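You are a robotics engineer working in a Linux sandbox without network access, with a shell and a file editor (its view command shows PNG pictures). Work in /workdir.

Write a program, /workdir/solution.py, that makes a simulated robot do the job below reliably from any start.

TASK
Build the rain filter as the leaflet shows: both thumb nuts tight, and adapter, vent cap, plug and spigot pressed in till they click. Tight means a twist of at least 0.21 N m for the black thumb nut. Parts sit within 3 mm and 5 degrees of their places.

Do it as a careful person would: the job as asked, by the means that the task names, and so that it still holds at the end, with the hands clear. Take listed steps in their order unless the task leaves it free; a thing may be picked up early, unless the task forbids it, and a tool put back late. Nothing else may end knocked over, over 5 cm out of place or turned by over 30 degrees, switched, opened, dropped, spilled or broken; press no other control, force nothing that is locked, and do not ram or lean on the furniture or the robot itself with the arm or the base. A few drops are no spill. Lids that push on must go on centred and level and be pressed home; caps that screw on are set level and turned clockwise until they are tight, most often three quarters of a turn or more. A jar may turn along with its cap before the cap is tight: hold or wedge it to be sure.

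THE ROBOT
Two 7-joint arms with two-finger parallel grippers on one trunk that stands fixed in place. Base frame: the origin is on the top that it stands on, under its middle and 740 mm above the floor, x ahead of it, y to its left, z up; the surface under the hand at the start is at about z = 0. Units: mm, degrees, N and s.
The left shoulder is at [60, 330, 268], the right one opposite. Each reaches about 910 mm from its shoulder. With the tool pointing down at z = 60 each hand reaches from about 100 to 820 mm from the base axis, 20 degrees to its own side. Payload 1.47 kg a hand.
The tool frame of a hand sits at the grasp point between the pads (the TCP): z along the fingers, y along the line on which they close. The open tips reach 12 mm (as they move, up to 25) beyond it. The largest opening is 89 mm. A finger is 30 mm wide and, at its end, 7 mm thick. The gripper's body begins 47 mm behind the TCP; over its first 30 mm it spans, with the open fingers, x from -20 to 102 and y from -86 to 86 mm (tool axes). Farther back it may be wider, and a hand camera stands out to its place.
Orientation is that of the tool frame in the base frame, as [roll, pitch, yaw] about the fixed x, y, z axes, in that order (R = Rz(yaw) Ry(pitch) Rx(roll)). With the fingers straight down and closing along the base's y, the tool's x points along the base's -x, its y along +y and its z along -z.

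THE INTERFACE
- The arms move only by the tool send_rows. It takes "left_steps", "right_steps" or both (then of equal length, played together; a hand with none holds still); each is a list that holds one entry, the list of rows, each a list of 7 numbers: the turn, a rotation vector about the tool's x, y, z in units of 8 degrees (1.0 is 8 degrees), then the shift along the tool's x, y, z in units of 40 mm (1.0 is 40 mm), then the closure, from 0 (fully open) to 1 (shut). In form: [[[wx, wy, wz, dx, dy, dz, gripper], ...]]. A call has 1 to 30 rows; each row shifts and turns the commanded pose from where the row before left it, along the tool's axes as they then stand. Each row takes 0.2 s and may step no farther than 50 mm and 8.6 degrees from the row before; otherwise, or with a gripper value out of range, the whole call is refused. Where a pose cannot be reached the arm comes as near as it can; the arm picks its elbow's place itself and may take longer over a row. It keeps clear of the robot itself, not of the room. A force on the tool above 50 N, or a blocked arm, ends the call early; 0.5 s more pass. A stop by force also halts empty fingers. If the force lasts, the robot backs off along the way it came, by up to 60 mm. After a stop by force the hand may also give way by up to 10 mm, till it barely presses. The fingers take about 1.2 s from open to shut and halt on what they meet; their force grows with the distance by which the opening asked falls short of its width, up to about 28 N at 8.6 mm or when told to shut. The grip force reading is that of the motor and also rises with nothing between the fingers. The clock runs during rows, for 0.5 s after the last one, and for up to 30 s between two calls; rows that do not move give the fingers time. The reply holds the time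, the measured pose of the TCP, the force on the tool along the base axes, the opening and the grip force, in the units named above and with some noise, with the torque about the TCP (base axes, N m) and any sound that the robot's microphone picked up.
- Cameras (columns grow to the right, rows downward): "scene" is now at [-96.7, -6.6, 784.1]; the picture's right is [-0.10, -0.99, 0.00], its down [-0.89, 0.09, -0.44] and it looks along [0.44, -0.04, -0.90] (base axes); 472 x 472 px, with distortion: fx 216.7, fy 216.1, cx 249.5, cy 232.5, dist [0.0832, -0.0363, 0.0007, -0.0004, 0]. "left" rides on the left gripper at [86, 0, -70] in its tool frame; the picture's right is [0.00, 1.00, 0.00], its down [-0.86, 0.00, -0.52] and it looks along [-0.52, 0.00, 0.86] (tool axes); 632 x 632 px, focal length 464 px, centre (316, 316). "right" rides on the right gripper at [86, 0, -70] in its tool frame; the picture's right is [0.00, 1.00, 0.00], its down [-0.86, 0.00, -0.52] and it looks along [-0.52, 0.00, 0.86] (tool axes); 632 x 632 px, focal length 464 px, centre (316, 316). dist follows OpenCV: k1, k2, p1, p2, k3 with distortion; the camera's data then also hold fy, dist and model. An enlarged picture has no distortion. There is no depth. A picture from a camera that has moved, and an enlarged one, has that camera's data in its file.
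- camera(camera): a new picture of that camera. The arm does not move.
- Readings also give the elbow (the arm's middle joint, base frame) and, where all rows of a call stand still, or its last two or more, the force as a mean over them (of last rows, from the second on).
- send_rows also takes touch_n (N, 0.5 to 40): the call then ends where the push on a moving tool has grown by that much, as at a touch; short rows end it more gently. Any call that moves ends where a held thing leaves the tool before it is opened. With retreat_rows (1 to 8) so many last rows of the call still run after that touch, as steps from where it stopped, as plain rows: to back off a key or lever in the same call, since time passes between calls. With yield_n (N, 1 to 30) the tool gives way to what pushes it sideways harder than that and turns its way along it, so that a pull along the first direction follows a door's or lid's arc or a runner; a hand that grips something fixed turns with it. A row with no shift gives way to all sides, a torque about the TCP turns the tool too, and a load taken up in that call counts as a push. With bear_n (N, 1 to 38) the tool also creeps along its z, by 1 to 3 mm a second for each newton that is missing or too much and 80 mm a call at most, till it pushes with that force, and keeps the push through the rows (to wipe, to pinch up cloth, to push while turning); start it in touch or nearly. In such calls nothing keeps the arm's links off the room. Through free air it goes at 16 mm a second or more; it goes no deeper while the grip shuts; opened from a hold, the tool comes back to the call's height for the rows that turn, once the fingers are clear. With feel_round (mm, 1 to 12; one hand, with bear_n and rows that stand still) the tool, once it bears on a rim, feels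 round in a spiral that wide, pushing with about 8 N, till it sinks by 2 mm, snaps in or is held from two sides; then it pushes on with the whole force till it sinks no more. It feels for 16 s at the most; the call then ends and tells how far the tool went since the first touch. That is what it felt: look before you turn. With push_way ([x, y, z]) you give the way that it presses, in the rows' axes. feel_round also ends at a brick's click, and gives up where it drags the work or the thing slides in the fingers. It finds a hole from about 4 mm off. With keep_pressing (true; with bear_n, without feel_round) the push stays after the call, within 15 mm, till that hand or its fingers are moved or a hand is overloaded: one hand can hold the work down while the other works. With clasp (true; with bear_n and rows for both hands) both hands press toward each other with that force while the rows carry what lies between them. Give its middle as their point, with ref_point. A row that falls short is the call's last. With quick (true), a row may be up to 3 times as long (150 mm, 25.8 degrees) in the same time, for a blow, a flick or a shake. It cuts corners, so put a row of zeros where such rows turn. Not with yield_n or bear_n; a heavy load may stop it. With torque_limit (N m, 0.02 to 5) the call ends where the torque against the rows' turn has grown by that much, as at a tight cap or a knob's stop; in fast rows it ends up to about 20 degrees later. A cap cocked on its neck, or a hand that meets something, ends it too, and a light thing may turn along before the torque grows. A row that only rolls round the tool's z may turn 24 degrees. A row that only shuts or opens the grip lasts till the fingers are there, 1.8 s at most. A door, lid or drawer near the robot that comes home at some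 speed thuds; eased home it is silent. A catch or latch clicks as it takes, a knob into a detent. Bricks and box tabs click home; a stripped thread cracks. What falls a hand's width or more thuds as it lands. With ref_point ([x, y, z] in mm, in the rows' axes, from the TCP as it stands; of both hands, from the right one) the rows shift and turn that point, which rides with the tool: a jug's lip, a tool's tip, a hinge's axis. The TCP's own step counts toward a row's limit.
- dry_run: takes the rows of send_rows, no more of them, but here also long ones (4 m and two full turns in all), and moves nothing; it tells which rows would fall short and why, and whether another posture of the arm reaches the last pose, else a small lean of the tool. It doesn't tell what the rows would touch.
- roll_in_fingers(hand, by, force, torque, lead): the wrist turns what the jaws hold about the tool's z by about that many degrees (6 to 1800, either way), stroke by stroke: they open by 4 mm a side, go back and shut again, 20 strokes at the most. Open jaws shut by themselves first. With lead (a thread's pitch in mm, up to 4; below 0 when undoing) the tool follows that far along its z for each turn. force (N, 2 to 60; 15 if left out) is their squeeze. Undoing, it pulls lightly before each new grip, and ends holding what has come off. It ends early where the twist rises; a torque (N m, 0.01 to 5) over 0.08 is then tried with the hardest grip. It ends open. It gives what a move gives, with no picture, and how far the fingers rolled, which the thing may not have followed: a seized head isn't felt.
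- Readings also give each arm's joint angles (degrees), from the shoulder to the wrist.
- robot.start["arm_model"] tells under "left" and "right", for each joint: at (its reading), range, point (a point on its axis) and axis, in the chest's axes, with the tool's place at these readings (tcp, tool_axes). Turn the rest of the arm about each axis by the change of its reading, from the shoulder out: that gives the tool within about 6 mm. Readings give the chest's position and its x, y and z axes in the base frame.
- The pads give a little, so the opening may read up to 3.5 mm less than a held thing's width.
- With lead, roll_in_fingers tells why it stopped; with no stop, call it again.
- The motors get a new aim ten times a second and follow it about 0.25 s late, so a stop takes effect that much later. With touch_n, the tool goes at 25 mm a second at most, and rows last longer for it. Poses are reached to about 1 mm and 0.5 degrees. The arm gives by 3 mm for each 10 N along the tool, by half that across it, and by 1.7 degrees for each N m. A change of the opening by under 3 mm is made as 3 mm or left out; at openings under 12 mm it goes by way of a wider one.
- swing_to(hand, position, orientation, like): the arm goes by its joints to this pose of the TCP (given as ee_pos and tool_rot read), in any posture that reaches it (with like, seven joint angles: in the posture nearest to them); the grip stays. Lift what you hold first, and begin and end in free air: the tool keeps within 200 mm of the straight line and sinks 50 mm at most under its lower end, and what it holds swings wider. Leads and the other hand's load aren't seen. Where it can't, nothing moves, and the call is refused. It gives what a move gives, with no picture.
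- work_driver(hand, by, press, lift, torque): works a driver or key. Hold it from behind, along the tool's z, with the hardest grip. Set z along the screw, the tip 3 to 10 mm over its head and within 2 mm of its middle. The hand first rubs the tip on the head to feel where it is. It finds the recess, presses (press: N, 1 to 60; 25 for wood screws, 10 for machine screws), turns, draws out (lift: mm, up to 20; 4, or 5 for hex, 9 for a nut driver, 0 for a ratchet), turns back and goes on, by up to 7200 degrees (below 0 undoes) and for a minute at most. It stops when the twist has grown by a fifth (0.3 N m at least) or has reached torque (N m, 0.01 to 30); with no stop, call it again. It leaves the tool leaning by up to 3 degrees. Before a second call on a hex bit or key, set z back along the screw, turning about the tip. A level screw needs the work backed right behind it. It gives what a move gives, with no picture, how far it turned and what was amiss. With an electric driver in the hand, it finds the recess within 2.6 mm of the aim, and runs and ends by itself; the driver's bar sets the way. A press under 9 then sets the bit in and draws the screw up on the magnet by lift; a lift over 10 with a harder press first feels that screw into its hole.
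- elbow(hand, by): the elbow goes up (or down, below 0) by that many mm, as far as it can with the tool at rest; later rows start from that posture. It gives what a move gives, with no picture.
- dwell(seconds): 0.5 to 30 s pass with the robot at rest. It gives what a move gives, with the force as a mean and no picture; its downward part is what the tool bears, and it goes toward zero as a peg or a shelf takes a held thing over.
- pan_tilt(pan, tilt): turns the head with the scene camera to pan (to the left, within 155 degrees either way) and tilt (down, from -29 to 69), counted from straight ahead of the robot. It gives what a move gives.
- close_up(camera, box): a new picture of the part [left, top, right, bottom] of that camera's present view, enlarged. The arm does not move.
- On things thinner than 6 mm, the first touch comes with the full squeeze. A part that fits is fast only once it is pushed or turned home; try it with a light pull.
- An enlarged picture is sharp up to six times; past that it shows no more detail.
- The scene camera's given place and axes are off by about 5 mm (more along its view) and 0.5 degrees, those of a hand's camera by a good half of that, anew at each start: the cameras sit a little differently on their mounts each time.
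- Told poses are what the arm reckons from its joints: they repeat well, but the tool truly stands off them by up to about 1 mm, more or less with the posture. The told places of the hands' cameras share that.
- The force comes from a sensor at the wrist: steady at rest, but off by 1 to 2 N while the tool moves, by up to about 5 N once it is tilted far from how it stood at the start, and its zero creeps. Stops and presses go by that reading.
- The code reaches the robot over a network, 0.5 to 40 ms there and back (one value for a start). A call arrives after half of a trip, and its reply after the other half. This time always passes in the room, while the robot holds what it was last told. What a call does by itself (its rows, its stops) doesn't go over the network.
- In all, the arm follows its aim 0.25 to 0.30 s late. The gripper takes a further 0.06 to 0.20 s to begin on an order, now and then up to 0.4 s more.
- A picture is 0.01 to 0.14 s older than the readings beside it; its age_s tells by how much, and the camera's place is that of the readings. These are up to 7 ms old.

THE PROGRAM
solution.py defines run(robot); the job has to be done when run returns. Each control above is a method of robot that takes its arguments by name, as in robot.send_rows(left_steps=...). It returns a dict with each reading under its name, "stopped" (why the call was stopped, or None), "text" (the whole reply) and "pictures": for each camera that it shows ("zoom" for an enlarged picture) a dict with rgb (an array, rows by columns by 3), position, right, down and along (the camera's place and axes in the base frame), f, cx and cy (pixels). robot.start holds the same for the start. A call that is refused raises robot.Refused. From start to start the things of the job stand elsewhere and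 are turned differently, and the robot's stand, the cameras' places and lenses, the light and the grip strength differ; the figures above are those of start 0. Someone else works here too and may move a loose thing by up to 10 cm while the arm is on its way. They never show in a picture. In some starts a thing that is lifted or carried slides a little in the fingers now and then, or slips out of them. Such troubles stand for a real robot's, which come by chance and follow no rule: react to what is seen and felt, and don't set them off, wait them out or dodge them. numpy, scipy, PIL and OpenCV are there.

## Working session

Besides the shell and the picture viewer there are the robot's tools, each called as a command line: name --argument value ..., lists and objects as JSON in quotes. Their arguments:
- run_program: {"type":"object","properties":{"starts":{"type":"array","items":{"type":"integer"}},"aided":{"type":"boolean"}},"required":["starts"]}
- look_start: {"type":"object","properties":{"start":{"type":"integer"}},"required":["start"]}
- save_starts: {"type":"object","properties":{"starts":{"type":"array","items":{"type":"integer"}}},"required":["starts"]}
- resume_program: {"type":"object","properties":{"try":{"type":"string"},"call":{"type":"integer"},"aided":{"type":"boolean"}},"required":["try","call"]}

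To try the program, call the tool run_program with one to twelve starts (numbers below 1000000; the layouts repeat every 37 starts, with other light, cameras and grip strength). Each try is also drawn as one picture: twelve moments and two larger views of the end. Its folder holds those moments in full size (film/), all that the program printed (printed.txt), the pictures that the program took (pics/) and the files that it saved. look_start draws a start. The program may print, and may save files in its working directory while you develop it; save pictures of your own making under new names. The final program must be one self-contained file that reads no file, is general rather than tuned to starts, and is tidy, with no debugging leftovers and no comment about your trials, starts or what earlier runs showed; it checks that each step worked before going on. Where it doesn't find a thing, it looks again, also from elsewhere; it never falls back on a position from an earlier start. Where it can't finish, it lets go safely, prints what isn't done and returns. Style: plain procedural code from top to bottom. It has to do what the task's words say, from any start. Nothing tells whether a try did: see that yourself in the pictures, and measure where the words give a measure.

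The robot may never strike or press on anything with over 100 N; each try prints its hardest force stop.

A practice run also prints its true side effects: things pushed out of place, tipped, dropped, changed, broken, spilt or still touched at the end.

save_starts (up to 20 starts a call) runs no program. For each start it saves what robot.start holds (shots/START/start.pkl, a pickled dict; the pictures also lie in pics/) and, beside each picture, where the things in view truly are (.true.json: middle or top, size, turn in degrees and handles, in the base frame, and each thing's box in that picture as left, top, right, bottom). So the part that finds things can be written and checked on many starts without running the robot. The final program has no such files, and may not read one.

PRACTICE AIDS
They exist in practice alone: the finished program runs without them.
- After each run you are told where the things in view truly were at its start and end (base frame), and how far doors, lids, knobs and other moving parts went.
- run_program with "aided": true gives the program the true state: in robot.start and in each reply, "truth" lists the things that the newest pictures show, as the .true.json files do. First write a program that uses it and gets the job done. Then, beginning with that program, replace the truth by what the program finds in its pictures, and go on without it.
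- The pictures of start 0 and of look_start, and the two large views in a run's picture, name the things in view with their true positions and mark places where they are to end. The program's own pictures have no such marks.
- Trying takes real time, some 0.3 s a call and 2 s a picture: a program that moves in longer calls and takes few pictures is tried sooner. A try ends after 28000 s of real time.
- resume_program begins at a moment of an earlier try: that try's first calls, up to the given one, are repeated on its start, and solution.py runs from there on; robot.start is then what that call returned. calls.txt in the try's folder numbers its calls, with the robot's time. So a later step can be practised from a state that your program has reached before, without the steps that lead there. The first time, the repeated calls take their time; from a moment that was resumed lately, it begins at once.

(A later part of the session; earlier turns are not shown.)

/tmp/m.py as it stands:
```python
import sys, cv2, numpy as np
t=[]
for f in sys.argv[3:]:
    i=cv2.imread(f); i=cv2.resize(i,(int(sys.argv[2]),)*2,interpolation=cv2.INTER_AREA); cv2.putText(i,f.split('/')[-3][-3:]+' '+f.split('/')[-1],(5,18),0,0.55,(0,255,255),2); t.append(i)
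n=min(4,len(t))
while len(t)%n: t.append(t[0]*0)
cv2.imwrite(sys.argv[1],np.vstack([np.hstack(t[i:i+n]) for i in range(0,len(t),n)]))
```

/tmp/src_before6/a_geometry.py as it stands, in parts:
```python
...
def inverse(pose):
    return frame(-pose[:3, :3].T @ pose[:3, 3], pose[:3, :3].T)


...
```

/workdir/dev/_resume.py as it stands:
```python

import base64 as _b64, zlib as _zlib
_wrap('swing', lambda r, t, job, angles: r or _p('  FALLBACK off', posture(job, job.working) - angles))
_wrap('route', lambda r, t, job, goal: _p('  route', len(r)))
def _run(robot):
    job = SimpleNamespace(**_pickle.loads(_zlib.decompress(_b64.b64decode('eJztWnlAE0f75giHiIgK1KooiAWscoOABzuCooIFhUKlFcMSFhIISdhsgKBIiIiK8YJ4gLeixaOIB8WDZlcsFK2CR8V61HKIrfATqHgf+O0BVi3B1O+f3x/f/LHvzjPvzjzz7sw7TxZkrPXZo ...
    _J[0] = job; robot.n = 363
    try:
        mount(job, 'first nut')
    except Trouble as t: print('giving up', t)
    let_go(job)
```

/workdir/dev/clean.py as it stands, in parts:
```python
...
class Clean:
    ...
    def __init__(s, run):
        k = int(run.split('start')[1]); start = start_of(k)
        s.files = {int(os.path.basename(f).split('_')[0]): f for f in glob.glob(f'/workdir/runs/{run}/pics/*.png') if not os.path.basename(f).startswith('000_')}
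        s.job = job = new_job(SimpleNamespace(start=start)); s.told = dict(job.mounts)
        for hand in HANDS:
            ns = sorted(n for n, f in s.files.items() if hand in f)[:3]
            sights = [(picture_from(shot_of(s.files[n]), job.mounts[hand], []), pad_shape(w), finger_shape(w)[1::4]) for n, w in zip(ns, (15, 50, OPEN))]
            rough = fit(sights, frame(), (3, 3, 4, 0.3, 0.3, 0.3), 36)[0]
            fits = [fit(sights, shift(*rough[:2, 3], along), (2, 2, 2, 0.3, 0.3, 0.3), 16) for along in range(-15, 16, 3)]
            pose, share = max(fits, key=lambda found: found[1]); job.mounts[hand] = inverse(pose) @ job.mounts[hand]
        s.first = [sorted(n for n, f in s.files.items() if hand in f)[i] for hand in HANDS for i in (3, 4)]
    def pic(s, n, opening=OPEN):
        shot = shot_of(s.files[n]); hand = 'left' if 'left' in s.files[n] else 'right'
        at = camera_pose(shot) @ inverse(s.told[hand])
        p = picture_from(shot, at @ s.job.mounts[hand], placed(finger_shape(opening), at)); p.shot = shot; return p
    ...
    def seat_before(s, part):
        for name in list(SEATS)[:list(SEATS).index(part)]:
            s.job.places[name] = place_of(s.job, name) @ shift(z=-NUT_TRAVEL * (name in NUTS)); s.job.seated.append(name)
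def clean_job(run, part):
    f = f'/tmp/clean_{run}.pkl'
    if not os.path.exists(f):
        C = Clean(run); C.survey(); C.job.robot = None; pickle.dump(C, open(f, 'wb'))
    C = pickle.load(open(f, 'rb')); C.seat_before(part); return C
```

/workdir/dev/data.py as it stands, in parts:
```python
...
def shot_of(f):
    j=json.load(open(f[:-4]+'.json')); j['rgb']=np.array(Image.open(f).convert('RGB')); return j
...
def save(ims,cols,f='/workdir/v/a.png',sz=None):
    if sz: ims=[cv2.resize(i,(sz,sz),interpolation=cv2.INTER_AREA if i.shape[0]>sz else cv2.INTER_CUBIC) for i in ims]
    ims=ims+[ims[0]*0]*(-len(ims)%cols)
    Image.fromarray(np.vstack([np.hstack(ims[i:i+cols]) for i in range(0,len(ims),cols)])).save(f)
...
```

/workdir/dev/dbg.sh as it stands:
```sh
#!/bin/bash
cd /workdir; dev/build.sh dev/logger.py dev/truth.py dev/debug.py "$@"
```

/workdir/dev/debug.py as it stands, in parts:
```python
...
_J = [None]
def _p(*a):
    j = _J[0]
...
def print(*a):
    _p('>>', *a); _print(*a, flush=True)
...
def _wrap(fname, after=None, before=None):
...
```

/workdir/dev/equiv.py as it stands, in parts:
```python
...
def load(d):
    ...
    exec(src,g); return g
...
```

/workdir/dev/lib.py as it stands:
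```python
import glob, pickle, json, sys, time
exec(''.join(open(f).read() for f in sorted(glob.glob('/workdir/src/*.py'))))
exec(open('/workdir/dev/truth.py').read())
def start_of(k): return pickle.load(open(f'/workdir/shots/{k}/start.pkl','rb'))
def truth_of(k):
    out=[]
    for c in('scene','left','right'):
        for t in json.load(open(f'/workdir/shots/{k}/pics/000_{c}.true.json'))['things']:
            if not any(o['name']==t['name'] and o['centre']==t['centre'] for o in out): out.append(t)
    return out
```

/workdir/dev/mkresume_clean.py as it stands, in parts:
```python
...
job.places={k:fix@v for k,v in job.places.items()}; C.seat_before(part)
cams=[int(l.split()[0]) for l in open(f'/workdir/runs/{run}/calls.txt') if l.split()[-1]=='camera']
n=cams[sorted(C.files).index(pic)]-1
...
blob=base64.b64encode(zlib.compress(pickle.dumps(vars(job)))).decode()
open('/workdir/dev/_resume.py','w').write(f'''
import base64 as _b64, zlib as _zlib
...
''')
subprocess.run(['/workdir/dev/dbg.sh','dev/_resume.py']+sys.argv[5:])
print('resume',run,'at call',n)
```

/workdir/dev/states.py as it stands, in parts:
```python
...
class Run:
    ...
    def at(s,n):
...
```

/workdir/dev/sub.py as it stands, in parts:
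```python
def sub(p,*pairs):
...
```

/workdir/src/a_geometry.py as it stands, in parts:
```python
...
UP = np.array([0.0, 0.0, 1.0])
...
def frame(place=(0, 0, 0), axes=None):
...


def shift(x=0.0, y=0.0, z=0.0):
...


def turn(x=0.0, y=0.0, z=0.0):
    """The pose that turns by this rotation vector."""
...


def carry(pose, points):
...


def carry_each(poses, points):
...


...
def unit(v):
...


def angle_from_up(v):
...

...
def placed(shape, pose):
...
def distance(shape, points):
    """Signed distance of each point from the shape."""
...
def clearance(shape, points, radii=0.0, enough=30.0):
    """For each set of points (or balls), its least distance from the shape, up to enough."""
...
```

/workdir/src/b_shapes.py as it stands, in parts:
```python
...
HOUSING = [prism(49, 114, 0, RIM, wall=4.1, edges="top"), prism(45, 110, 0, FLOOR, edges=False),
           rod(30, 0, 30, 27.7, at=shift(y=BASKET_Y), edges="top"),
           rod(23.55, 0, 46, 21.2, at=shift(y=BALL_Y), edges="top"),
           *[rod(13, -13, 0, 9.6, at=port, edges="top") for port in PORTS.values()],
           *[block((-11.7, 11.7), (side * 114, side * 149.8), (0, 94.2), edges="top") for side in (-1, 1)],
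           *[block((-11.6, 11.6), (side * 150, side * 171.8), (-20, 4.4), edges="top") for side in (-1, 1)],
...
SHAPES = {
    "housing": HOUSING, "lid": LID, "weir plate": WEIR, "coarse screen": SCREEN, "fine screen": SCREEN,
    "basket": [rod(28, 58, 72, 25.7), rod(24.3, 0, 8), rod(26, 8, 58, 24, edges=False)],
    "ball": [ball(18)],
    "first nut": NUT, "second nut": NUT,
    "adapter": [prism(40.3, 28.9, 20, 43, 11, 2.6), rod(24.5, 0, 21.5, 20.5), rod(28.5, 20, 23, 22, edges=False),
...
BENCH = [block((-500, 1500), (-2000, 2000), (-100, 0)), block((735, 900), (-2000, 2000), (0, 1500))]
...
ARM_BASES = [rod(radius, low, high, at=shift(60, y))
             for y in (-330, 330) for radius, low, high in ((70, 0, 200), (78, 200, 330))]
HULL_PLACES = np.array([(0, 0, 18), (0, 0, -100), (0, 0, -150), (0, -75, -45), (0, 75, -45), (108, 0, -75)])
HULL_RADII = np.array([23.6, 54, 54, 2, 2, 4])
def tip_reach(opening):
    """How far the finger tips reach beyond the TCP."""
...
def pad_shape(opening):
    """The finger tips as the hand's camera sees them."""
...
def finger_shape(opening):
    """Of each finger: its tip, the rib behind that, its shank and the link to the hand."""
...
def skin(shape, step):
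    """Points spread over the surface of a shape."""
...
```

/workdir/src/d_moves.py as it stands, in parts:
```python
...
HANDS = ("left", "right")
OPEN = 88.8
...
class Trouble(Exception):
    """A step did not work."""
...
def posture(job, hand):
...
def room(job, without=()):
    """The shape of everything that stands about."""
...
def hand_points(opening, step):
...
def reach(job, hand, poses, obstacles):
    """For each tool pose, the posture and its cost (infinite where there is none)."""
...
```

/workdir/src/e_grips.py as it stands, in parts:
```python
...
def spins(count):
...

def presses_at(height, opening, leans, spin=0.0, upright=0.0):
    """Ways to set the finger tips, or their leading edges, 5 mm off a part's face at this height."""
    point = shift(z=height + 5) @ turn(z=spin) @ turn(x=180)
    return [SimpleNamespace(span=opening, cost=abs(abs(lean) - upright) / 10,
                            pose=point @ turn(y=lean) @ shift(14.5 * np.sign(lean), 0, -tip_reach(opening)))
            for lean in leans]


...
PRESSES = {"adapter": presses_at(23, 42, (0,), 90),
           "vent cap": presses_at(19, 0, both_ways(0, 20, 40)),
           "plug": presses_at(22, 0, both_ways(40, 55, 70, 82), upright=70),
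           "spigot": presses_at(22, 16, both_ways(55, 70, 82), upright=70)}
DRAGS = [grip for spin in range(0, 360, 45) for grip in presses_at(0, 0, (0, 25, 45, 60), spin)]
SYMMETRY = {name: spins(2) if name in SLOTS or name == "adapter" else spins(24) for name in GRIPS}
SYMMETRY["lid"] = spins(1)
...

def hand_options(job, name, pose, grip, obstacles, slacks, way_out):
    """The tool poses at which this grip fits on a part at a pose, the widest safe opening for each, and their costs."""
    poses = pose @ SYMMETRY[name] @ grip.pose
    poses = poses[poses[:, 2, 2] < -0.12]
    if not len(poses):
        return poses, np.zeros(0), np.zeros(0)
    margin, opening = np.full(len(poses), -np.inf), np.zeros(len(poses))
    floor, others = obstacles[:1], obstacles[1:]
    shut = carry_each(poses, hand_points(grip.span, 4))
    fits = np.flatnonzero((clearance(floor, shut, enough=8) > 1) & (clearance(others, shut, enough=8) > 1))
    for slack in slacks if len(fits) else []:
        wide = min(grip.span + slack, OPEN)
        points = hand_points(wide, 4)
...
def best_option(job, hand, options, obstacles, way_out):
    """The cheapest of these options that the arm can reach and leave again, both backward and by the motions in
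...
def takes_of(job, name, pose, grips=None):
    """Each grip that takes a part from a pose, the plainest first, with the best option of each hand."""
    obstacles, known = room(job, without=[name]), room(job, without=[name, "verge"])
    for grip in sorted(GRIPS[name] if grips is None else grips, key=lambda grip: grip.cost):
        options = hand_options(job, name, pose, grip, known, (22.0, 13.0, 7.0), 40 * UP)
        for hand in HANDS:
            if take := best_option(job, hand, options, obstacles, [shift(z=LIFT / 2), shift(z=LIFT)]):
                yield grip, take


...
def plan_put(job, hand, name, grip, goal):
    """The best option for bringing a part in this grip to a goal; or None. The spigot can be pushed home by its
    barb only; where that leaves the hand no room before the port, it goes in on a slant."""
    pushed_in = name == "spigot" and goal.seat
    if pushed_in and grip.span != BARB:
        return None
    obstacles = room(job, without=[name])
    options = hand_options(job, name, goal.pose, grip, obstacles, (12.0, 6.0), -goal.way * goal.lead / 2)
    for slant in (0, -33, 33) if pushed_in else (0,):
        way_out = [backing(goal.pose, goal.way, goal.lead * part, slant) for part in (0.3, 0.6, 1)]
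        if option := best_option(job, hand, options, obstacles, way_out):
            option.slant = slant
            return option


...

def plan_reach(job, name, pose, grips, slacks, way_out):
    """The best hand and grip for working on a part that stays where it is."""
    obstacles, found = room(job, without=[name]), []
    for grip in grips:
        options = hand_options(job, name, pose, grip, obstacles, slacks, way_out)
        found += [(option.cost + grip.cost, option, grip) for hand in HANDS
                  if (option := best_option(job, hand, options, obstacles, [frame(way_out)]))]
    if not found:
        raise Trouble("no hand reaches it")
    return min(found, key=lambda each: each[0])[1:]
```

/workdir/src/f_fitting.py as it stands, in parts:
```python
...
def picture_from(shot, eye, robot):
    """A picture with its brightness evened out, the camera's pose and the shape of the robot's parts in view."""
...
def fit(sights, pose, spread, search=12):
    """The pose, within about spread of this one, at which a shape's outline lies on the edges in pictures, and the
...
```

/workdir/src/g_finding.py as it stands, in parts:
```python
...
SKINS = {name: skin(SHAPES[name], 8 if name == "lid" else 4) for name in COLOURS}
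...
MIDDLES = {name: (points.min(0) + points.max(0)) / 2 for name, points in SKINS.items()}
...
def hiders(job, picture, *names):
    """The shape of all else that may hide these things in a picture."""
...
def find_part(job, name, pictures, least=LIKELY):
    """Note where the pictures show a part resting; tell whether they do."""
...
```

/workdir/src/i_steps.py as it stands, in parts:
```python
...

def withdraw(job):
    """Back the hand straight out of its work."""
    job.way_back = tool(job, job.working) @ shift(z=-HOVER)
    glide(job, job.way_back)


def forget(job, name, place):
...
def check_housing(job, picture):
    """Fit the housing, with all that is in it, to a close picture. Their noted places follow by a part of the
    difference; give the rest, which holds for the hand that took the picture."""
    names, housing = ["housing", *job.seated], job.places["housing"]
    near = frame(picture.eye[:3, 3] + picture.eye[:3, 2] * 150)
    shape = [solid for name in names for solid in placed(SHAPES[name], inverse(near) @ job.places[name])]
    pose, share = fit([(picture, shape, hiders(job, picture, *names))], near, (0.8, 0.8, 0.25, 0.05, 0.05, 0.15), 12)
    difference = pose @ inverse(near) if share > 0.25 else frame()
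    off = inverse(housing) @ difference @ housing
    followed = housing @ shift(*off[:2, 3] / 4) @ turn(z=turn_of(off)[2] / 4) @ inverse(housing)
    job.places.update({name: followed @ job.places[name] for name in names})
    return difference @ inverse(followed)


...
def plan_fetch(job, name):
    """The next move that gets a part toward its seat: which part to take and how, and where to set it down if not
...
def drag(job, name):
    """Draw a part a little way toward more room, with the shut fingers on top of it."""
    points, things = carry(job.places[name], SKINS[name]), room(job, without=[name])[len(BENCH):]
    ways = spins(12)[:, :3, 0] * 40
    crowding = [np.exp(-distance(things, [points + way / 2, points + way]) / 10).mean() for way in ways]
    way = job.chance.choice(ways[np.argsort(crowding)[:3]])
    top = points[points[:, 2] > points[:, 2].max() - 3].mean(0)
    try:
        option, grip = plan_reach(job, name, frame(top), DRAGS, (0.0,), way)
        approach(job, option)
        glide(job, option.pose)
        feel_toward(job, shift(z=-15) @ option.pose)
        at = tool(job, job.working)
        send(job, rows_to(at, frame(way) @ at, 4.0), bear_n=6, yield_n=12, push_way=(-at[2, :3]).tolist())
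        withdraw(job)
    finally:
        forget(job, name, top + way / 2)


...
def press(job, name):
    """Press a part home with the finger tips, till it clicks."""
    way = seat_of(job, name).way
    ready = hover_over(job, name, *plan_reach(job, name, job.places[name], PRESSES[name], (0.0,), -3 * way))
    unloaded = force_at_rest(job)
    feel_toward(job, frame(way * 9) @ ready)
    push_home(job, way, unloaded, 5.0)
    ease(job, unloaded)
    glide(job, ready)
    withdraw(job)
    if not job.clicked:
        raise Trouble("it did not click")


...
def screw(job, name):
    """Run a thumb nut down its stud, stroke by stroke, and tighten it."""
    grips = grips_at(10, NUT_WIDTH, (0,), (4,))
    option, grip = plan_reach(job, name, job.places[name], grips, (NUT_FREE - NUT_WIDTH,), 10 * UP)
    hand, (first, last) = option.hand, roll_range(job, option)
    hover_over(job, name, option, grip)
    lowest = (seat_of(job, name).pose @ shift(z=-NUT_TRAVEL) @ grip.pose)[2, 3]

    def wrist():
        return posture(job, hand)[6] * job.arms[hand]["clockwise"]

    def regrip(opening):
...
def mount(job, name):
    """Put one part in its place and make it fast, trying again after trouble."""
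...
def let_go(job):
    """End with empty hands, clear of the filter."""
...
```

```bash
cd /workdir; cat > /tmp/cal.py <<'E'
exec(open('/workdir/dev/data.py').read())
import sys, time
np.set_printoptions(precision=1,suppress=True,linewidth=170)
rng=np.random.default_rng(int(sys.argv[1]))
runs=sorted(glob.glob('/workdir/runs/054_*'))[int(sys.argv[1])::2]
def cal(sights,starts):
    roughs=[fit(sights, shift(*xy), (3,3,4,0.3,0.3,0.3), 36)[0] for xy in starts]
    fits=[fit(sights, shift(*r[:2,3],along), (2,2,2,0.3,0.3,0.3),16) for r in roughs for along in range(-15,16,3)]
    return max(fits,key=lambda f:f[1])
for run in runs:
  files={int(os.path.basename(f).split('_')[0]): f for f in glob.glob(run+'/pics/*.png') if not os.path.basename(f).startswith('000_')}
  for hand in HANDS:
    told=frame((86,0,-70),np.transpose([[0,1,0],[-0.857,0,-0.515],[-0.515,0,0.857]]))
    s=sorted(n for n,f in files.items() if hand in f)[:3]
    S=lambda m:[(picture_from(shot_of(files[n]), m, []), pad_shape(w), finger_shape(w)[1::4]) for n,w in zip(s,(15,50,OPEN))]
    true=inverse(cal(S(told),[(0,0)])[0])@told
    d=unit(rng.normal(0,1,3)*(1,1,0))*rng.uniform(7,11)+(0,0,rng.uniform(-9,9))
    out=[]
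    for starts in ([(0,0)],[(0,0),(7,0),(-7,0),(0,7),(0,-7)]):
        pose,share=cal(S(shift(*d)@true),starts); out+=[round(np.linalg.norm((inverse(pose)@shift(*d)@true-true)[:3,3]),1),round(share,2)]
    print(run[-12:],hand,d,*out,flush=True)
E
export OMP_NUM_THREADS=1; (timeout 200 python3 /tmp/cal.py 0 > /tmp/cal0.txt 2>&1 &) ; timeout 200 python3 /tmp/cal.py 1 > /tmp/cal1.txt 2>&1; sleep 3; cat /tmp/cal0.txt /tmp/cal1.txt; ls runs/*/states.pkl | tail -30
```

```text
054_start245 left [ 4.9 -5.1  5.6] 0.1 0.52 0.1 0.52
054_start245 right [2.5 8.8 7.8] 25.2 0.18 0.1 0.49
054_start247 left [-7.1  0.5  4.1] 0.1 0.52 0.1 0.52
054_start247 right [-6.6 -4.9 -1.4] 0.1 0.31 0.1 0.31
054_start249 left [-0.9  9.5  2.1] 8.8 0.19 0.1 0.58
054_start249 right [ 1.2 -9.7  2.7] 15.6 0.16 0.1 0.53
054_start251 left [-9.7 -2.   0.5] 12.1 0.2 0.1 0.56
054_start251 right [ 5.1 -9.4 -2.6] 16.2 0.18 0.0 0.49
054_start253 left [-5.3  6.4 -2. ] 0.1 0.56 0.1 0.56
054_start253 right [-1.5  7.2  6. ] 7.4 0.22 0.2 0.63
054_start255 left [ 2.1 -6.9 -2.9] 0.0 0.48 0.0 0.48
054_start255 right [ 5.4  5.8 -8.1] 0.2 0.44 0.2 0.44
054_start246 left [ 4.2 10.  -3.4] 16.0 0.13 0.1 0.51
054_start246 right [ 5.9 -7.1 -8.5] 14.2 0.2 0.1 0.62
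054_start248 left [ 0.5 10.1 -3.5] 7.1 0.14 0.2 0.41
054_start248 right [ 7.8  0.5 -4.3] 8.1 0.26 0.0 0.61
054_start250 left [  0.3 -10.9   8.3] 17.1 0.16 0.1 0.49
054_start250 right [-7.6 -0.7  8.5] 0.0 0.6 0.0 0.6
054_start252 left [-0.6 10.1  2. ] 9.2 0.13 0.2 0.47
054_start252 right [ 6.2  6.3 -7.9] 0.1 0.57 0.1 0.57
054_start254 left [ 0.7 -8.   6.1] 17.8 0.14 0.2 0.49
054_start254 right [-5.4  5.3  5.8] 22.1 0.2 0.1 0.37
054_start256 left [ 9.6  3.5 -5.6] 11.7 0.21 0.1 0.58
054_start256 right [ 6.7 -8.1 -0.5] 17.7 0.16 0.0 0.56
runs/034_start114/states.pkl
runs/034_start115/states.pkl
runs/034_start116/states.pkl
runs/034_start117/states.pkl
runs/034_start118/states.pkl
runs/034_start119/states.pkl
runs/034_start120/states.pkl
runs/034_start121/states.pkl
runs/034_start122/states.pkl
runs/034_start123/states.pkl
runs/034_start124/states.pkl
runs/035_start118/states.pkl
runs/036_start124/states.pkl
runs/037_start113/states.pkl
runs/045_start146/states.pkl
runs/046_start185/states.pkl
runs/046_start188/states.pkl
runs/046_start190/states.pkl
runs/046_start193/states.pkl
runs/046_start196/states.pkl
runs/046_start199/states.pkl
runs/046_start201/states.pkl
runs/046_start205/states.pkl
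runs/046_start210/states.pkl
runs/046_start214/states.pkl
runs/046_start216/states.pkl
runs/046_start220/states.pkl
runs/047_start205/states.pkl
runs/048_start185/states.pkl
runs/053_start241/states.pkl
```

```bash
cd /workdir; cat > /tmp/e.py <<'E'
exec(open('/workdir/dev/sub.py').read())
sub('h_looking.py',
('''    rough = fit(sights, frame(), (3, 3, 4, 0.3, 0.3, 0.3), 36)[0]
    fits = [fit(sights, shift(*rough[:2, 3], along), (2, 2, 2, 0.3, 0.3, 0.3), 16) for along in range(-15, 16, 3)]
    pose, share = max(fits, key=lambda found: found[1])
    if share > 0.42:
        job.mounts[hand] = inverse(pose) @ job.mounts[hand]
        job.calibrated.add(hand)
''','''    roughs = [fit(sights, start, (3, 3, 4, 0.3, 0.3, 0.3), 36)[0] for start in (frame(), *spins(4) @ shift(7) @ inverse(spins(4)))]
    fits = [fit(sights, shift(*rough[:2, 3], along), (2, 2, 2, 0.3, 0.3, 0.3), 16)
            for rough in roughs for along in range(-15, 16, 3)]
    pose, share = max(fits, key=lambda found: found[1])
    if share > 0.3:
        job.mounts[hand] = inverse(pose) @ job.mounts[hand]
    if share > 0.42:
        job.calibrated.add(hand)
'''))
sub('h_looking.py',
('''    roughs = [fit(sights, start, (3, 3, 4, 0.3, 0.3, 0.3), 36)[0] for start in (frame(), *spins(4) @ shift(7) @ inverse(spins(4)))]
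''','''    roughs = [fit(sights, shift(x, y), (3, 3, 4, 0.3, 0.3, 0.3), 36)[0]
              for x, y in ((0, 0), (7, 0), (-7, 0), (0, 7), (0, -7))]
'''))
E
python3 /tmp/e.py
cat > /tmp/h.py <<'E'
exec(open('/workdir/dev/states.py').read())
rng=np.random.default_rng(0)
def fits(job,picture):
    names = ["housing", *job.seated]
    near = frame(picture.eye[:3, 3] + picture.eye[:3, 2] * 150)
    shape = [solid for name in names for solid in placed(SHAPES[name], inverse(near) @ job.places[name])]
    S=[(picture, shape, hiders(job, picture, *names))]
    a=fit(S, near, (0.8, 0.8, 0.25, 0.05, 0.05, 0.15), 12)
    b=fit(S, near, (5, 5, 0.25, 0.05, 0.05, 0.15), 36)
    return [((p[:3,3]-near[:3,3])[:2],s) for p,s in (a,b)]
rows=[]
for run in ('046_start190','046_start199','046_start210','046_start220','046_start193'):
    R=Run(run); dbg=open(f'/workdir/runs/{run}/debug.txt').read().splitlines()
    ns=[int(l[1:].split()[0]) for l in dbg if '  housing ' in l and 'fixture' not in l]
    for n in ns:
        if n not in R.states: continue
        job,p=R.at(n); a,b=fits(job,p)
        d=unit(rng.normal(0,1,2))*rng.uniform(4,9)
        job.places={k:shift(*d)@v for k,v in job.places.items()}
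        c,e=fits(job,p)
        rows.append([a[1],b[1],np.linalg.norm(a[0]-b[0]),c[1],np.linalg.norm(c[0]+d-a[0]),e[1],np.linalg.norm(e[0]+d-a[0]),len(job.seated)])
    np.save('/tmp/h.npy',rows)
E
cat > /tmp/d.py <<'E'
exec(open('/workdir/dev/clean.py').read())
import time
C=clean_job('054_start255','plug'); job=C.job
print(job.places['housing'][:3,3])
job.now=start_of(255); job.working='right'
pics=[C.pic(n) for n in (603,607,611,614)]; job.last_seen['plug']=np.array([180,-350,20.])
print(find_part(job,'plug',pics,0.38), job.places['plug'])
job.places['spigot']=shift(233,-664,25)@turn(y=-90)@shift(z=-14)
pickle.dump(job,open('/tmp/j255.pkl','wb'))
E
export OMP_NUM_THREADS=1; (timeout 250 python3 /tmp/h.py > /tmp/h.txt 2>&1 &) ; python3 /tmp/d.py; P=runs/054_start255/pics; python3 /tmp/m.py /tmp/s.png 632 $P/603_right.png $P/611_right.png $P/614_right.png
```

```text
[ 257.5 -360.1   -0. ]
Traceback (most recent call last):
  File "/tmp/d.py", line 7, in <module>
    print(find_part(job,'plug',pics,0.38), job.places['plug'])
                                           ~~~~~~~~~~^^^^^^^^
KeyError: 'plug'
```

View /tmp/s.png

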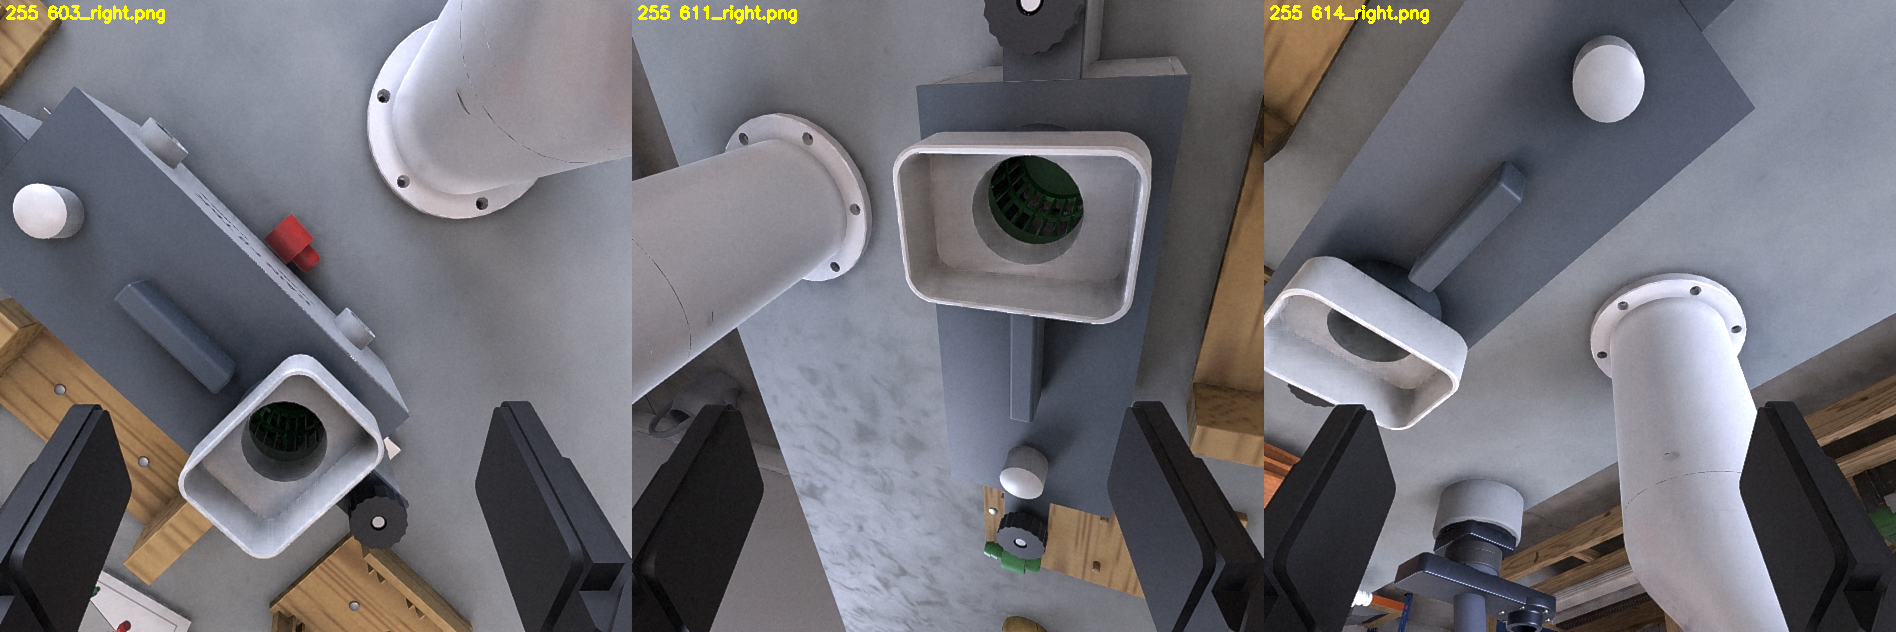

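```bash
cd /workdir; cat > /tmp/e.py <<'E'
exec(open('/workdir/dev/sub.py').read())
sub('e_grips.py',
('''def presses_at(height, opening, leans, spin=0.0, upright=0.0):''','''def presses_at(height, opening, leans, spin=0.0, upright=0.0):'''),
('''DRAGS = [grip for spin in range(0, 360, 45) for grip in presses_at(0, 0, (0, 25, 45, 60), spin)]
''','''# The shut fingers with their lowest edge or corner 5 mm over a point, leaning and rolled in all ways.
DRAGS = presses_at(0, 0, (0,)) + [
    SimpleNamespace(span=0, cost=lean / 10, pose=shift(z=5) @ turn(x=180) @ turn(y=lean) @ roll
                    @ shift(*np.rint(roll[0, :2]) * (14.5, 6), -tip_reach(0)))
    for lean in (20, 35, 50, 62) for roll in spins(12)]
'''),
('''def hand_options(job, name, pose, grip, obstacles, slacks, way_out):
    """The tool poses at which this grip fits on a part at a pose, the widest safe opening for each, and their costs."""
    poses = pose @ SYMMETRY[name] @ grip.pose
    poses = poses[poses[:, 2, 2] < -0.12]
''','''def hand_options(job, poses, grip, obstacles, slacks, way_out):
    """The tool poses at which this grip fits on a part in any of these poses, the widest safe opening for each, and
    their costs."""
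    poses = poses @ grip.pose
    poses = poses[poses[:, 2, 2] < -0.12]
'''),
('hand_options(job, name, pose, grip, known,','hand_options(job, pose @ SYMMETRY[name], grip, known,'),
('''    options = hand_options(job, name, goal.pose, grip, obstacles, (12.0, 6.0), -goal.way * goal.lead / 2)
''','''    options = hand_options(job, goal.pose @ SYMMETRY[name], grip, obstacles, (12.0, 6.0), -goal.way * goal.lead / 2)
'''),
('''def plan_reach(job, name, pose, grips, slacks, way_out):
    """The best hand and grip for working on a part that stays where it is."""
    obstacles, found = room(job, without=[name]), []
    for grip in grips:
        options = hand_options(job, name, pose, grip, obstacles, slacks, way_out)
''','''def plan_reach(job, name, grips, slacks, way_out, poses=None):
    """The best hand and grip for working on a part that is not lifted, at its own place or at any of these poses."""
    obstacles, found = room(job, without=[name]), []
    poses = job.places[name] @ SYMMETRY[name] if poses is None else poses
    for grip in grips:
        options = hand_options(job, poses, grip, obstacles, slacks, way_out)
'''))
sub('i_steps.py',
('plan_reach(job, name, frame(top), DRAGS, (0.0,), way)','plan_reach(job, name, DRAGS, (0.0,), way, frame(top) @ spins(24))'),
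('plan_reach(job, name, job.places[name], PRESSES[name],','plan_reach(job, name, PRESSES[name],'),
('plan_reach(job, name, job.places[name], grips,','plan_reach(job, name, grips,'))
E
python3 /tmp/e.py
cat > /tmp/d.py <<'E'
exec(open('/workdir/dev/clean.py').read())
import time
C=clean_job('054_start255','basket'); job=C.job
fix=shift(260,-360)@inverse(job.places['housing']); job.places={k:fix@v for k,v in job.places.items()}; C.seat_before('plug')
job.now=start_of(255); job.working='right'
job.places['spigot']=shift(233,-664,25)@turn(y=-90)@shift(z=-14)
def plug(x,y): return shift(x,y,13)@turn(x=90)@shift(z=-4.5)
job.places['plug']=plug(196,-351)
pickle.dump(job,open('/tmp/j255.pkl','wb'))
for g in DRAGS[1:13]: print(carry(g.pose,skin(finger_shape(0),2))[:,2].min().round(1),end=' ')
name='plug'
points=carry(job.places[name], SKINS[name]); top = points[points[:, 2] > points[:, 2].max() - 3].mean(0); print(top)
for way in spins(12)[3:10,:3,0]*40:
    t=time.time()
    try:
        o,g=plan_reach(job,name,DRAGS,(0.0,),way,frame(top)@spins(24)); print(way,o.hand,round(o.cost,1),g.cost,o.pose[:3,2],o.pose[:3,0],round(time.time()-t,1),flush=True)
    except Trouble: print(way,'no',round(time.time()-t,1),flush=True)
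for y in (-391,-431,-471,-311,-271):
    for x in (196,176,156):
        job.places['plug']=plug(x,y); t=time.time()
        if clearance(placed(HOUSING,job.places['housing']),carry(job.places['plug'],SKINS['plug']))<0: continue
        r=next(takes_of(job,'plug',job.places['plug']),None); print(x,y,r and (round(r[0].cost,1),round(r[1].cost,1)),round(time.time()-t,1),flush=True)
E
export OMP_NUM_THREADS=1; timeout 200 python3 /tmp/d.py; cat /tmp/h.txt; python3 - <<'E'
import numpy as np
np.set_printoptions(precision=2,suppress=True,linewidth=170)
r=np.load('/tmp/h.npy'); print(len(r))
print('narrow share',np.percentile(r[:,0],[0,5,50,95]))
print('wide-narrow at right place',np.percentile(r[:,1]-r[:,0],[5,50,95,99,100]))
print(r[r[:,1]-r[:,0]>0.04])
bad=r[:,4]>1.5
print('displaced: narrow wrong',bad.mean(),'wide right',(r[:,6]<1).mean(),'gain where narrow wrong & wide right',np.percentile((r[:,5]-r[:,3])[bad&(r[:,6]<1)],[0,5,25,50,75]))
E
```

```text
4.7 3.6 4.6 4.7 2.1 3.6 4.7 4.6 4.6 4.7 4.6 4.6 [ 196.  -357.5   24.7]
[ 0. 40.  0.] no 0.6
[-20.   34.6   0. ] no 0.6
[-34.6  20.    0. ] no 0.6
[-40.   0.   0.] no 0.6
[-34.6 -20.    0. ] no 0.6
[-20.  -34.6   0. ] no 0.8
[ -0. -40.   0.] no 0.7
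196 -391 None 0.6
176 -391 None 0.5
156 -391 None 0.6
196 -431 None 0.5
176 -431 None 0.8
156 -431 None 1.1
196 -471 None 0.5
176 -471 (1.6, np.float64(4.5)) 0.3
156 -471 (0.0, np.float64(4.3)) 0.1
196 -311 None 0.5
176 -311 None 0.5
156 -311 None 0.5
196 -271 None 0.5
176 -271 None 0.5
156 -271 (12.2, np.float64(6.1)) 0.5
140
narrow share [0.02 0.32 0.61 0.79]
wide-narrow at right place [-0.01  0.    0.02  0.04  0.05]
[[0.04 0.08 5.79 0.03 4.56 0.07 7.58 5.  ]
 [0.36 0.41 1.11 0.2  8.31 0.38 0.88 4.  ]]
displaced: narrow wrong 0.9928571428571429 wide right 0.85 gain where narrow wrong & wide right [0.03 0.13 0.24 0.34 0.4 ]
```

```bash
cd /workdir; cat > /tmp/e.py <<'E'
exec(open('/workdir/dev/sub.py').read())
sub('e_grips.py',('shift(*np.rint(roll[0, :2]) * (14.5, 6), -tip_reach(0))','shift(*np.sign(roll[0, :2].round(2)) * (14.5, 6), -tip_reach(0))'))
sub('i_steps.py',
('''    """Fit the housing, with all that is in it, to a close picture. Their noted places follow by a part of the
    difference; give the rest, which holds for the hand that took the picture."""''',
'''    """Fit the housing, with all that is in it, to a close picture: near its noted place, unless it agrees clearly
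    better farther off. The noted places follow by a part of the difference; give the rest, which holds for the hand
    that took the picture."""'''),
('''    pose, share = fit([(picture, shape, hiders(job, picture, *names))], near, (0.8, 0.8, 0.25, 0.05, 0.05, 0.15), 12)
''','''    close, wide = (fit([(picture, shape, hiders(job, picture, *names))], near, (far, far, 0.25, 0.05, 0.05, 0.15), pixels)
                   for far, pixels in ((0.8, 12), (5, 36)))
    pose, share = wide if wide[1] > close[1] + 0.12 else close
'''))
E
python3 /tmp/e.py; awk 'length>120' src/*.py
cat > /tmp/d2.py <<'E'
exec(open('/workdir/dev/clean.py').read())
import time
job=pickle.load(open('/tmp/j255.pkl','rb')); name='plug'
points=carry(job.places[name], SKINS[name]); top = points[points[:, 2] > points[:, 2].max() - 3].mean(0)
obst=room(job,without=[name])
rng=np.random.default_rng(0)
R=Rotation.random(60000,random_state=rng).as_matrix(); R=R[R[:,2,2]<-0.15]
P=np.tile(np.eye(4),(len(R),1,1)); P[:,:3,:3]=R
tip=np.c_[np.sign(-R[:,2,:2])*(14.5,6),np.full(len(R),tip_reach(0))]
for label,spot in (('top',top+5*UP),('head end',np.array([196,-351-17.5-10,12])),('stem end',np.array([196,-351+17.5+10,10]))):
    P[:,:3,3]=spot-np.einsum('nij,nj->ni',R,tip)
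    a=clearance(obst,carry_each(P,hand_points(0,8)))
    b=clearance(ARM_BASES,carry_each(P,HULL_PLACES),HULL_RADII)
    print(label,len(P),'hand ok',(a>1).sum(),'hull ok',(b>6).sum(),'both',((a>1)&(b>6)).sum(),((a>3)&(b>6)).sum(), ((a>1)&(b>0)).sum())
    k=np.flatnonzero((a>1)&(b>0)); k=k[np.argsort(-np.minimum(a,b-4)[k])][:6]
    ang,c=reach(job,'right',P[k],obst) if len(k) else ([],[])
    for i,cc in zip(k,c): print('  ',R[i][:,2].round(2).tolist(),R[i][:,0].round(2).tolist(),a[i].round(1),b[i].round(1),cc)
E
OMP_NUM_THREADS=1 python3 /tmp/d2.py
```

```text
    close, wide = (fit([(picture, shape, hiders(job, picture, *names))], near, (far, far, 0.25, 0.05, 0.05, 0.15), pixels)
top 25508 hand ok 124 hull ok 13415 both 6 0 11
   [0.0, 0.4, -0.91] [1.0, -0.07, -0.03] 2.6 17.0 inf
   [0.49, 0.79, -0.37] [0.55, -0.61, -0.57] 2.5 10.8 2.2681459502190373
   [0.54, 0.79, -0.29] [0.58, -0.6, -0.55] 2.5 8.6 2.2696004226857496
   [0.55, 0.8, -0.24] [0.65, -0.59, -0.48] 2.5 9.9 2.0364752618301174
   [0.45, 0.82, -0.35] [0.52, -0.56, -0.64] 1.6 11.3 2.0303894464375785
   [0.01, 0.34, -0.94] [0.97, -0.22, -0.07] 1.5 12.4 inf
head end 25508 hand ok 141 hull ok 14238 both 30 18 48
   [0.44, 0.69, -0.58] [0.71, -0.66, -0.25] 6.9 19.1 2.3307211661118443
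   [0.51, 0.68, -0.52] [0.74, -0.66, -0.13] 6.9 13.2 2.676149954022371
   [0.54, 0.69, -0.49] [0.66, -0.7, -0.26] 6.4 13.6 2.459224854989144
   [0.52, 0.65, -0.55] [0.56, -0.75, -0.35] 6.2 11.2 3.342848060513515
   [0.5, 0.65, -0.57] [0.57, -0.74, -0.35] 6.1 13.0 3.228399949927996
   [0.36, 0.75, -0.55] [0.78, -0.56, -0.26] 6.0 30.0 0.46963311772737404
stem end 25508 hand ok 34 hull ok 13232 both 0 0 1
   [0.37, -0.82, -0.43] [0.72, 0.55, -0.43] 2.5 5.7 inf
```

```bash
cd /workdir; cat > /tmp/d3.py <<'E'
exec(open('/workdir/dev/clean.py').read())
import time
job=pickle.load(open('/tmp/j255.pkl','rb')); name='plug'
def plug(x,y): return shift(x,y,13)@turn(x=90)@shift(z=-4.5)
rng=np.random.default_rng(0)
for x,y in ((196,-351),(196,-391),(176,-386),(196,-431),(176,-426),(196,-471),(196,-311),(176,-351)):
    job.places[name]=plug(x,y); t=time.time()
    points=carry(job.places[name], SKINS[name]); top = points[points[:, 2] > points[:, 2].max() - 3].mean(0)
    obst=room(job,without=[name])
    R=Rotation.random(150000,random_state=rng).as_matrix(); R=R[R[:,2,2]<-0.15]
    P=np.tile(np.eye(4),(len(R),1,1)); P[:,:3,:3]=R
    tip=np.c_[np.sign(-R[:,2,:2])*(14.5,6),np.full(len(R),tip_reach(0))]
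    P[:,:3,3]=top+5*UP-np.einsum('nij,nj->ni',R,tip)
    P=P[clearance(ARM_BASES,carry_each(P,HULL_PLACES),HULL_RADII)>6]
    for step in (60,12): P=P[clearance(obst,carry_each(P,hand_points(0,8)[::step]),enough=2)>1]
    P=P[:1500]; out=[]
    for k,way in enumerate(spins(12)[:,:3,0]*40):
        if k not in (3,4,5,6,7,8,9): continue
        try:
            o,g=plan_reach(job,name,[SimpleNamespace(span=0,cost=0,pose=frame())],(0.0,),way,P); out.append((k*30,round(o.cost,1),int(angle_from_up(-o.pose[:3,2]))))
        except Trouble: pass
    print(x,y,len(P),out,round(time.time()-t,1),flush=True)
E
OMP_NUM_THREADS=1 timeout 280 python3 /tmp/d3.py
```

```text
196 -351 422 [(210, np.float64(10.6), 64), (240, np.float64(10.6), 64), (270, np.float64(10.6), 64)] 1.7
196 -391 1500 [(120, np.float64(6.8), 68), (150, np.float64(7.0), 57), (180, np.float64(4.1), 49), (210, np.float64(4.4), 44), (240, np.float64(4.4), 44), (270, np.float64(5.1), 55)] 9.4
176 -386 1500 [(90, np.float64(8.2), 64), (120, np.float64(6.1), 75), (150, np.float64(4.4), 56), (180, np.float64(4.5), 53), (210, np.float64(4.6), 30), (240, np.float64(4.6), 30), (270, np.float64(4.3), 44)] 12.2
196 -431 1500 [(90, np.float64(4.9), 54), (120, np.float64(4.7), 51), (150, np.float64(4.7), 51), (180, np.float64(4.7), 51), (210, np.float64(4.7), 51), (240, np.float64(4.7), 51), (270, np.float64(4.7), 51)] 9.3
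176 -426 1500 [(90, np.float64(3.0), 30), (120, np.float64(2.8), 44), (150, np.float64(2.9), 37), (180, np.float64(3.0), 30), (210, np.float64(3.0), 30), (240, np.float64(3.0), 30), (270, np.float64(3.0), 30)] 12.8
196 -471 1500 [(90, np.float64(4.8), 55), (120, np.float64(2.1), 24), (150, np.float64(2.1), 24), (180, np.float64(2.1), 24), (210, np.float64(2.1), 24), (240, np.float64(2.1), 24), (270, np.float64(2.1), 24)] 13.3
196 -311 410 [(90, np.float64(7.6), 60), (120, np.float64(7.2), 60)] 2.4
176 -351 1500 [(210, np.float64(7.0), 70), (240, np.float64(6.7), 59), (270, np.float64(6.7), 59)] 7.0
```

```bash
cd /workdir; cat > /tmp/e.py <<'E'
exec(open('/workdir/dev/sub.py').read())
sub('e_grips.py',
('''# The shut fingers with their lowest edge or corner 5 mm over a point, leaning and rolled in all ways.
DRAGS = presses_at(0, 0, (0,)) + [
    SimpleNamespace(span=0, cost=lean / 10, pose=shift(z=5) @ turn(x=180) @ turn(y=lean) @ roll
                    @ shift(*np.sign(roll[0, :2].round(2)) * (14.5, 6), -tip_reach(0)))
    for lean in (20, 35, 50, 62) for roll in spins(12)]
''',''),
('''def plan_reach(job, name, grips, slacks, way_out, poses=None):
    """The best hand and grip for working on a part that is not lifted, at its own place or at any of these poses."""
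    obstacles, found = room(job, without=[name]), []
    poses = job.places[name] @ SYMMETRY[name] if poses is None else poses
    for grip in grips:
        options = hand_options(job, poses, grip, obstacles, slacks, way_out)
''','''def plan_reach(job, name, grips, slacks, way_out):
    """The best hand and grip for working on a part that stays where it is."""
    obstacles, found = room(job, without=[name]), []
    for grip in grips:
        options = hand_options(job, job.places[name] @ SYMMETRY[name], grip, obstacles, slacks, way_out)
'''),
('''    return min(found, key=lambda each: each[0])[1:]
''','''    return min(found, key=lambda each: each[0])[1:]


def touching_poses(job, point, obstacles):
    """Tool poses, tipped at random, that set the shut fingers' lowest corner on a point and may leave the hand room."""
    poses = np.tile(frame(), (150000, 1, 1))
    poses[:, :3, :3] = Rotation.random(len(poses), random_state=job.chance).as_matrix()
    corners = np.c_[np.sign(-poses[:, 2, :2]) * (14.5, 6), np.full(len(poses), tip_reach(0))]
    poses[:, :3, 3] = point - np.einsum("nij,nj->ni", poses[:, :3, :3], corners)
    poses = poses[(poses[:, 2, 2] < -0.15) & (clearance(ARM_BASES, carry_each(poses, HULL_PLACES), HULL_RADII) > 6)]
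    for every, kept in ((60, 8000), (12, 600)):
        if len(poses):
            poses = poses[clearance(obstacles, carry_each(poses, hand_points(0, 8)[::every]), enough=2) > 1][:kept]
    return poses


def plan_drag(job, name):
    """An option with the shut fingers just over a part, and a way toward more room along which they can draw it."""
    points, obstacles = carry(job.places[name], SKINS[name]), room(job, without=[name])
    poses = touching_poses(job, points[points[:, 2] > points[:, 2].max() - 3].mean(0) + 5 * UP, obstacles)
    ways, things = spins(12)[:, :3, 0] * 40, obstacles[len(BENCH):] + ARM_BASES
    crowding = [np.exp(-distance(things, [points + way / 2, points + way]) / 15).mean() for way in ways]
    for way in ways[np.argsort(crowding * job.chance.uniform(1, 1.4, len(ways)))[:8]]:
        options = hand_options(job, poses, SimpleNamespace(span=0, pose=frame()), obstacles, (0.0,), way)
        if found := [option for hand in HANDS if (option := best_option(job, hand, options, obstacles, [frame(way)]))]:
            return min(found, key=lambda option: option.cost), way
    raise Trouble("no hand reaches it")
'''))
sub('i_steps.py',
('''    points, things = carry(job.places[name], SKINS[name]), room(job, without=[name])[len(BENCH):]
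    ways = spins(12)[:, :3, 0] * 40
    crowding = [np.exp(-distance(things, [points + way / 2, points + way]) / 10).mean() for way in ways]
    way = job.chance.choice(ways[np.argsort(crowding)[:3]])
    top = points[points[:, 2] > points[:, 2].max() - 3].mean(0)
    try:
        option, grip = plan_reach(job, name, DRAGS, (0.0,), way, frame(top) @ spins(24))
''','''    middle = carry(job.places[name], MIDDLES[name])
    try:
        option, way = plan_drag(job, name)
'''),
('''        withdraw(job)
    finally:
        forget(job, name, top + way / 2)
''','''        middle += way / 2
        withdraw(job)
    finally:
        forget(job, name, middle)
'''),
('''    close, wide = (fit([(picture, shape, hiders(job, picture, *names))], near, (far, far, 0.25, 0.05, 0.05, 0.15), pixels)
                   for far, pixels in ((0.8, 12), (5, 36)))
''','''    sights = [(picture, shape, hiders(job, picture, *names))]
    close, wide = (fit(sights, near, (far, far, 0.25, 0.05, 0.05, 0.15), search) for far, search in ((0.8, 12), (5, 36)))
'''))
E
python3 /tmp/e.py; awk 'length>120' src/*.py
cat > /tmp/d4.py <<'E'
exec(open('/workdir/dev/clean.py').read())
import time
name='plug'
for seed in (int(sys.argv[1]),int(sys.argv[1])+2):
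  job=pickle.load(open('/tmp/j255.pkl','rb')); job.chance=np.random.default_rng(seed)
  for k in range(8):
    t=time.time(); m=plan_fetch(job,name); t1=time.time()-t
    if m: print(seed,'plan',m[0],m[2] is not None,round(t1,1)); break
    try: o,way=plan_drag(job,name)
    except Trouble as e: print(e); continue
    job.places[name]=frame(way)@job.places[name]
    print(seed,carry(job.places[name],MIDDLES[name]),o.hand,round(o.cost,1),int(angle_from_up(-o.pose[:3,2])),round(t1,1),round(time.time()-t-t1,1),flush=True)
E
export OMP_NUM_THREADS=1; (timeout 200 python3 /tmp/d4.py 0 > /tmp/o0.txt 2>&1 &); timeout 200 python3 /tmp/d4.py 1; sleep 5; cat /tmp/o0.txt
```

```text
    close, wide = (fit(sights, near, (far, far, 0.25, 0.05, 0.05, 0.15), search) for far, search in ((0.8, 12), (5, 36)))
1 [ 161.4 -371.    13. ] right 11.9 68 3.9 0.7
1 [ 161.4 -411.    13. ] right 5.3 48 4.0 1.0
1 [ 141.4 -445.6   13. ] right 3.6 35 5.0 1.2
1 plan plug False 2.3
3 [ 161.4 -371.    13. ] right 11.2 73 3.9 0.9
3 [ 161.4 -411.    13. ] right 4.6 42 4.1 1.0
3 [ 141.4 -445.6   13. ] right 3.9 26 5.3 1.3
3 plan plug False 2.3
0 [ 161.4 -371.    13. ] right 10.6 64 3.9 0.7
0 [ 161.4 -411.    13. ] right 5.0 52 4.0 1.0
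0 [ 141.4 -445.6   13. ] right 3.3 29 5.1 1.3
0 plan plug False 2.4
no hand reaches it
2 [ 161.4 -371.    13. ] right 12.5 62 4.1 0.7
2 [ 161.4 -411.    13. ] right 4.8 49 4.2 1.0
2 [ 141.4 -445.6   13. ] right 3.3 31 5.1 1.3
```

```bash
cd /workdir; cat > /tmp/e.py <<'E'
exec(open('/workdir/dev/sub.py').read())
sub('i_steps.py',
('''    close, wide = (fit(sights, near, (far, far, 0.25, 0.05, 0.05, 0.15), search) for far, search in ((0.8, 12), (5, 36)))
''','''    close = fit(sights, near, (0.8, 0.8, 0.25, 0.05, 0.05, 0.15), 12)
    wide = fit(sights, near, (5, 5, 0.25, 0.05, 0.05, 0.15), 36)
'''))
E
python3 /tmp/e.py; awk 'length>120' src/*.py; dev/build.sh
cat > /tmp/mk.py <<'E'
exec(open('/workdir/dev/clean.py').read())
import base64, subprocess, zlib
run,pic,part,y0='054_start255',603,'plug',-360.
C=clean_job(run,'basket'); job=C.job
fix=shift(260,y0)@inverse(job.places['housing']); job.places={k:fix@v for k,v in job.places.items()}; C.seat_before(part)
job.places['spigot']=shift(233,-664,25)@turn(y=-90)@shift(z=-14); job.last_seen['plug']=np.array([180,-350,20.])
cams=[int(l.split()[0]) for l in open(f'/workdir/runs/{run}/calls.txt') if l.split()[-1]=='camera']
n=cams[sorted(C.files).index(pic)]-1
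job.working='right'; job.mounts=dict(C.told); job.calibrated=set(); job.now=None
blob=base64.b64encode(zlib.compress(pickle.dumps(vars(job)))).decode()
open('/workdir/dev/_resume.py','w').write(f'''
import base64 as _b64, zlib as _zlib
_wrap('swing', lambda r, t, job, angles: r or _p('  FALLBACK off', posture(job, job.working) - angles))
_wrap('plan_drag', lambda r, t, job, name: _p('  drag way', r[1], 'tilt', angle_from_up(-r[0].pose[:3, 2])))
def _run(robot):
    job = SimpleNamespace(**_pickle.loads(_zlib.decompress(_b64.b64decode({blob!r})))); job.robot = robot; job.now = robot.start
    _J[0] = job; robot.n = {n}
    try:
        mount(job, {part!r})
    except Trouble as t: print('giving up', t)
    let_go(job)
''')
subprocess.run(['/workdir/dev/dbg.sh','dev/_resume.py'])
print('resume',run,'at call',n)
E
OMP_NUM_THREADS=1 python3 /tmp/mk.py
```

```text
2012 solution.py
2131 solution.py
resume 054_start255 at call 553
```

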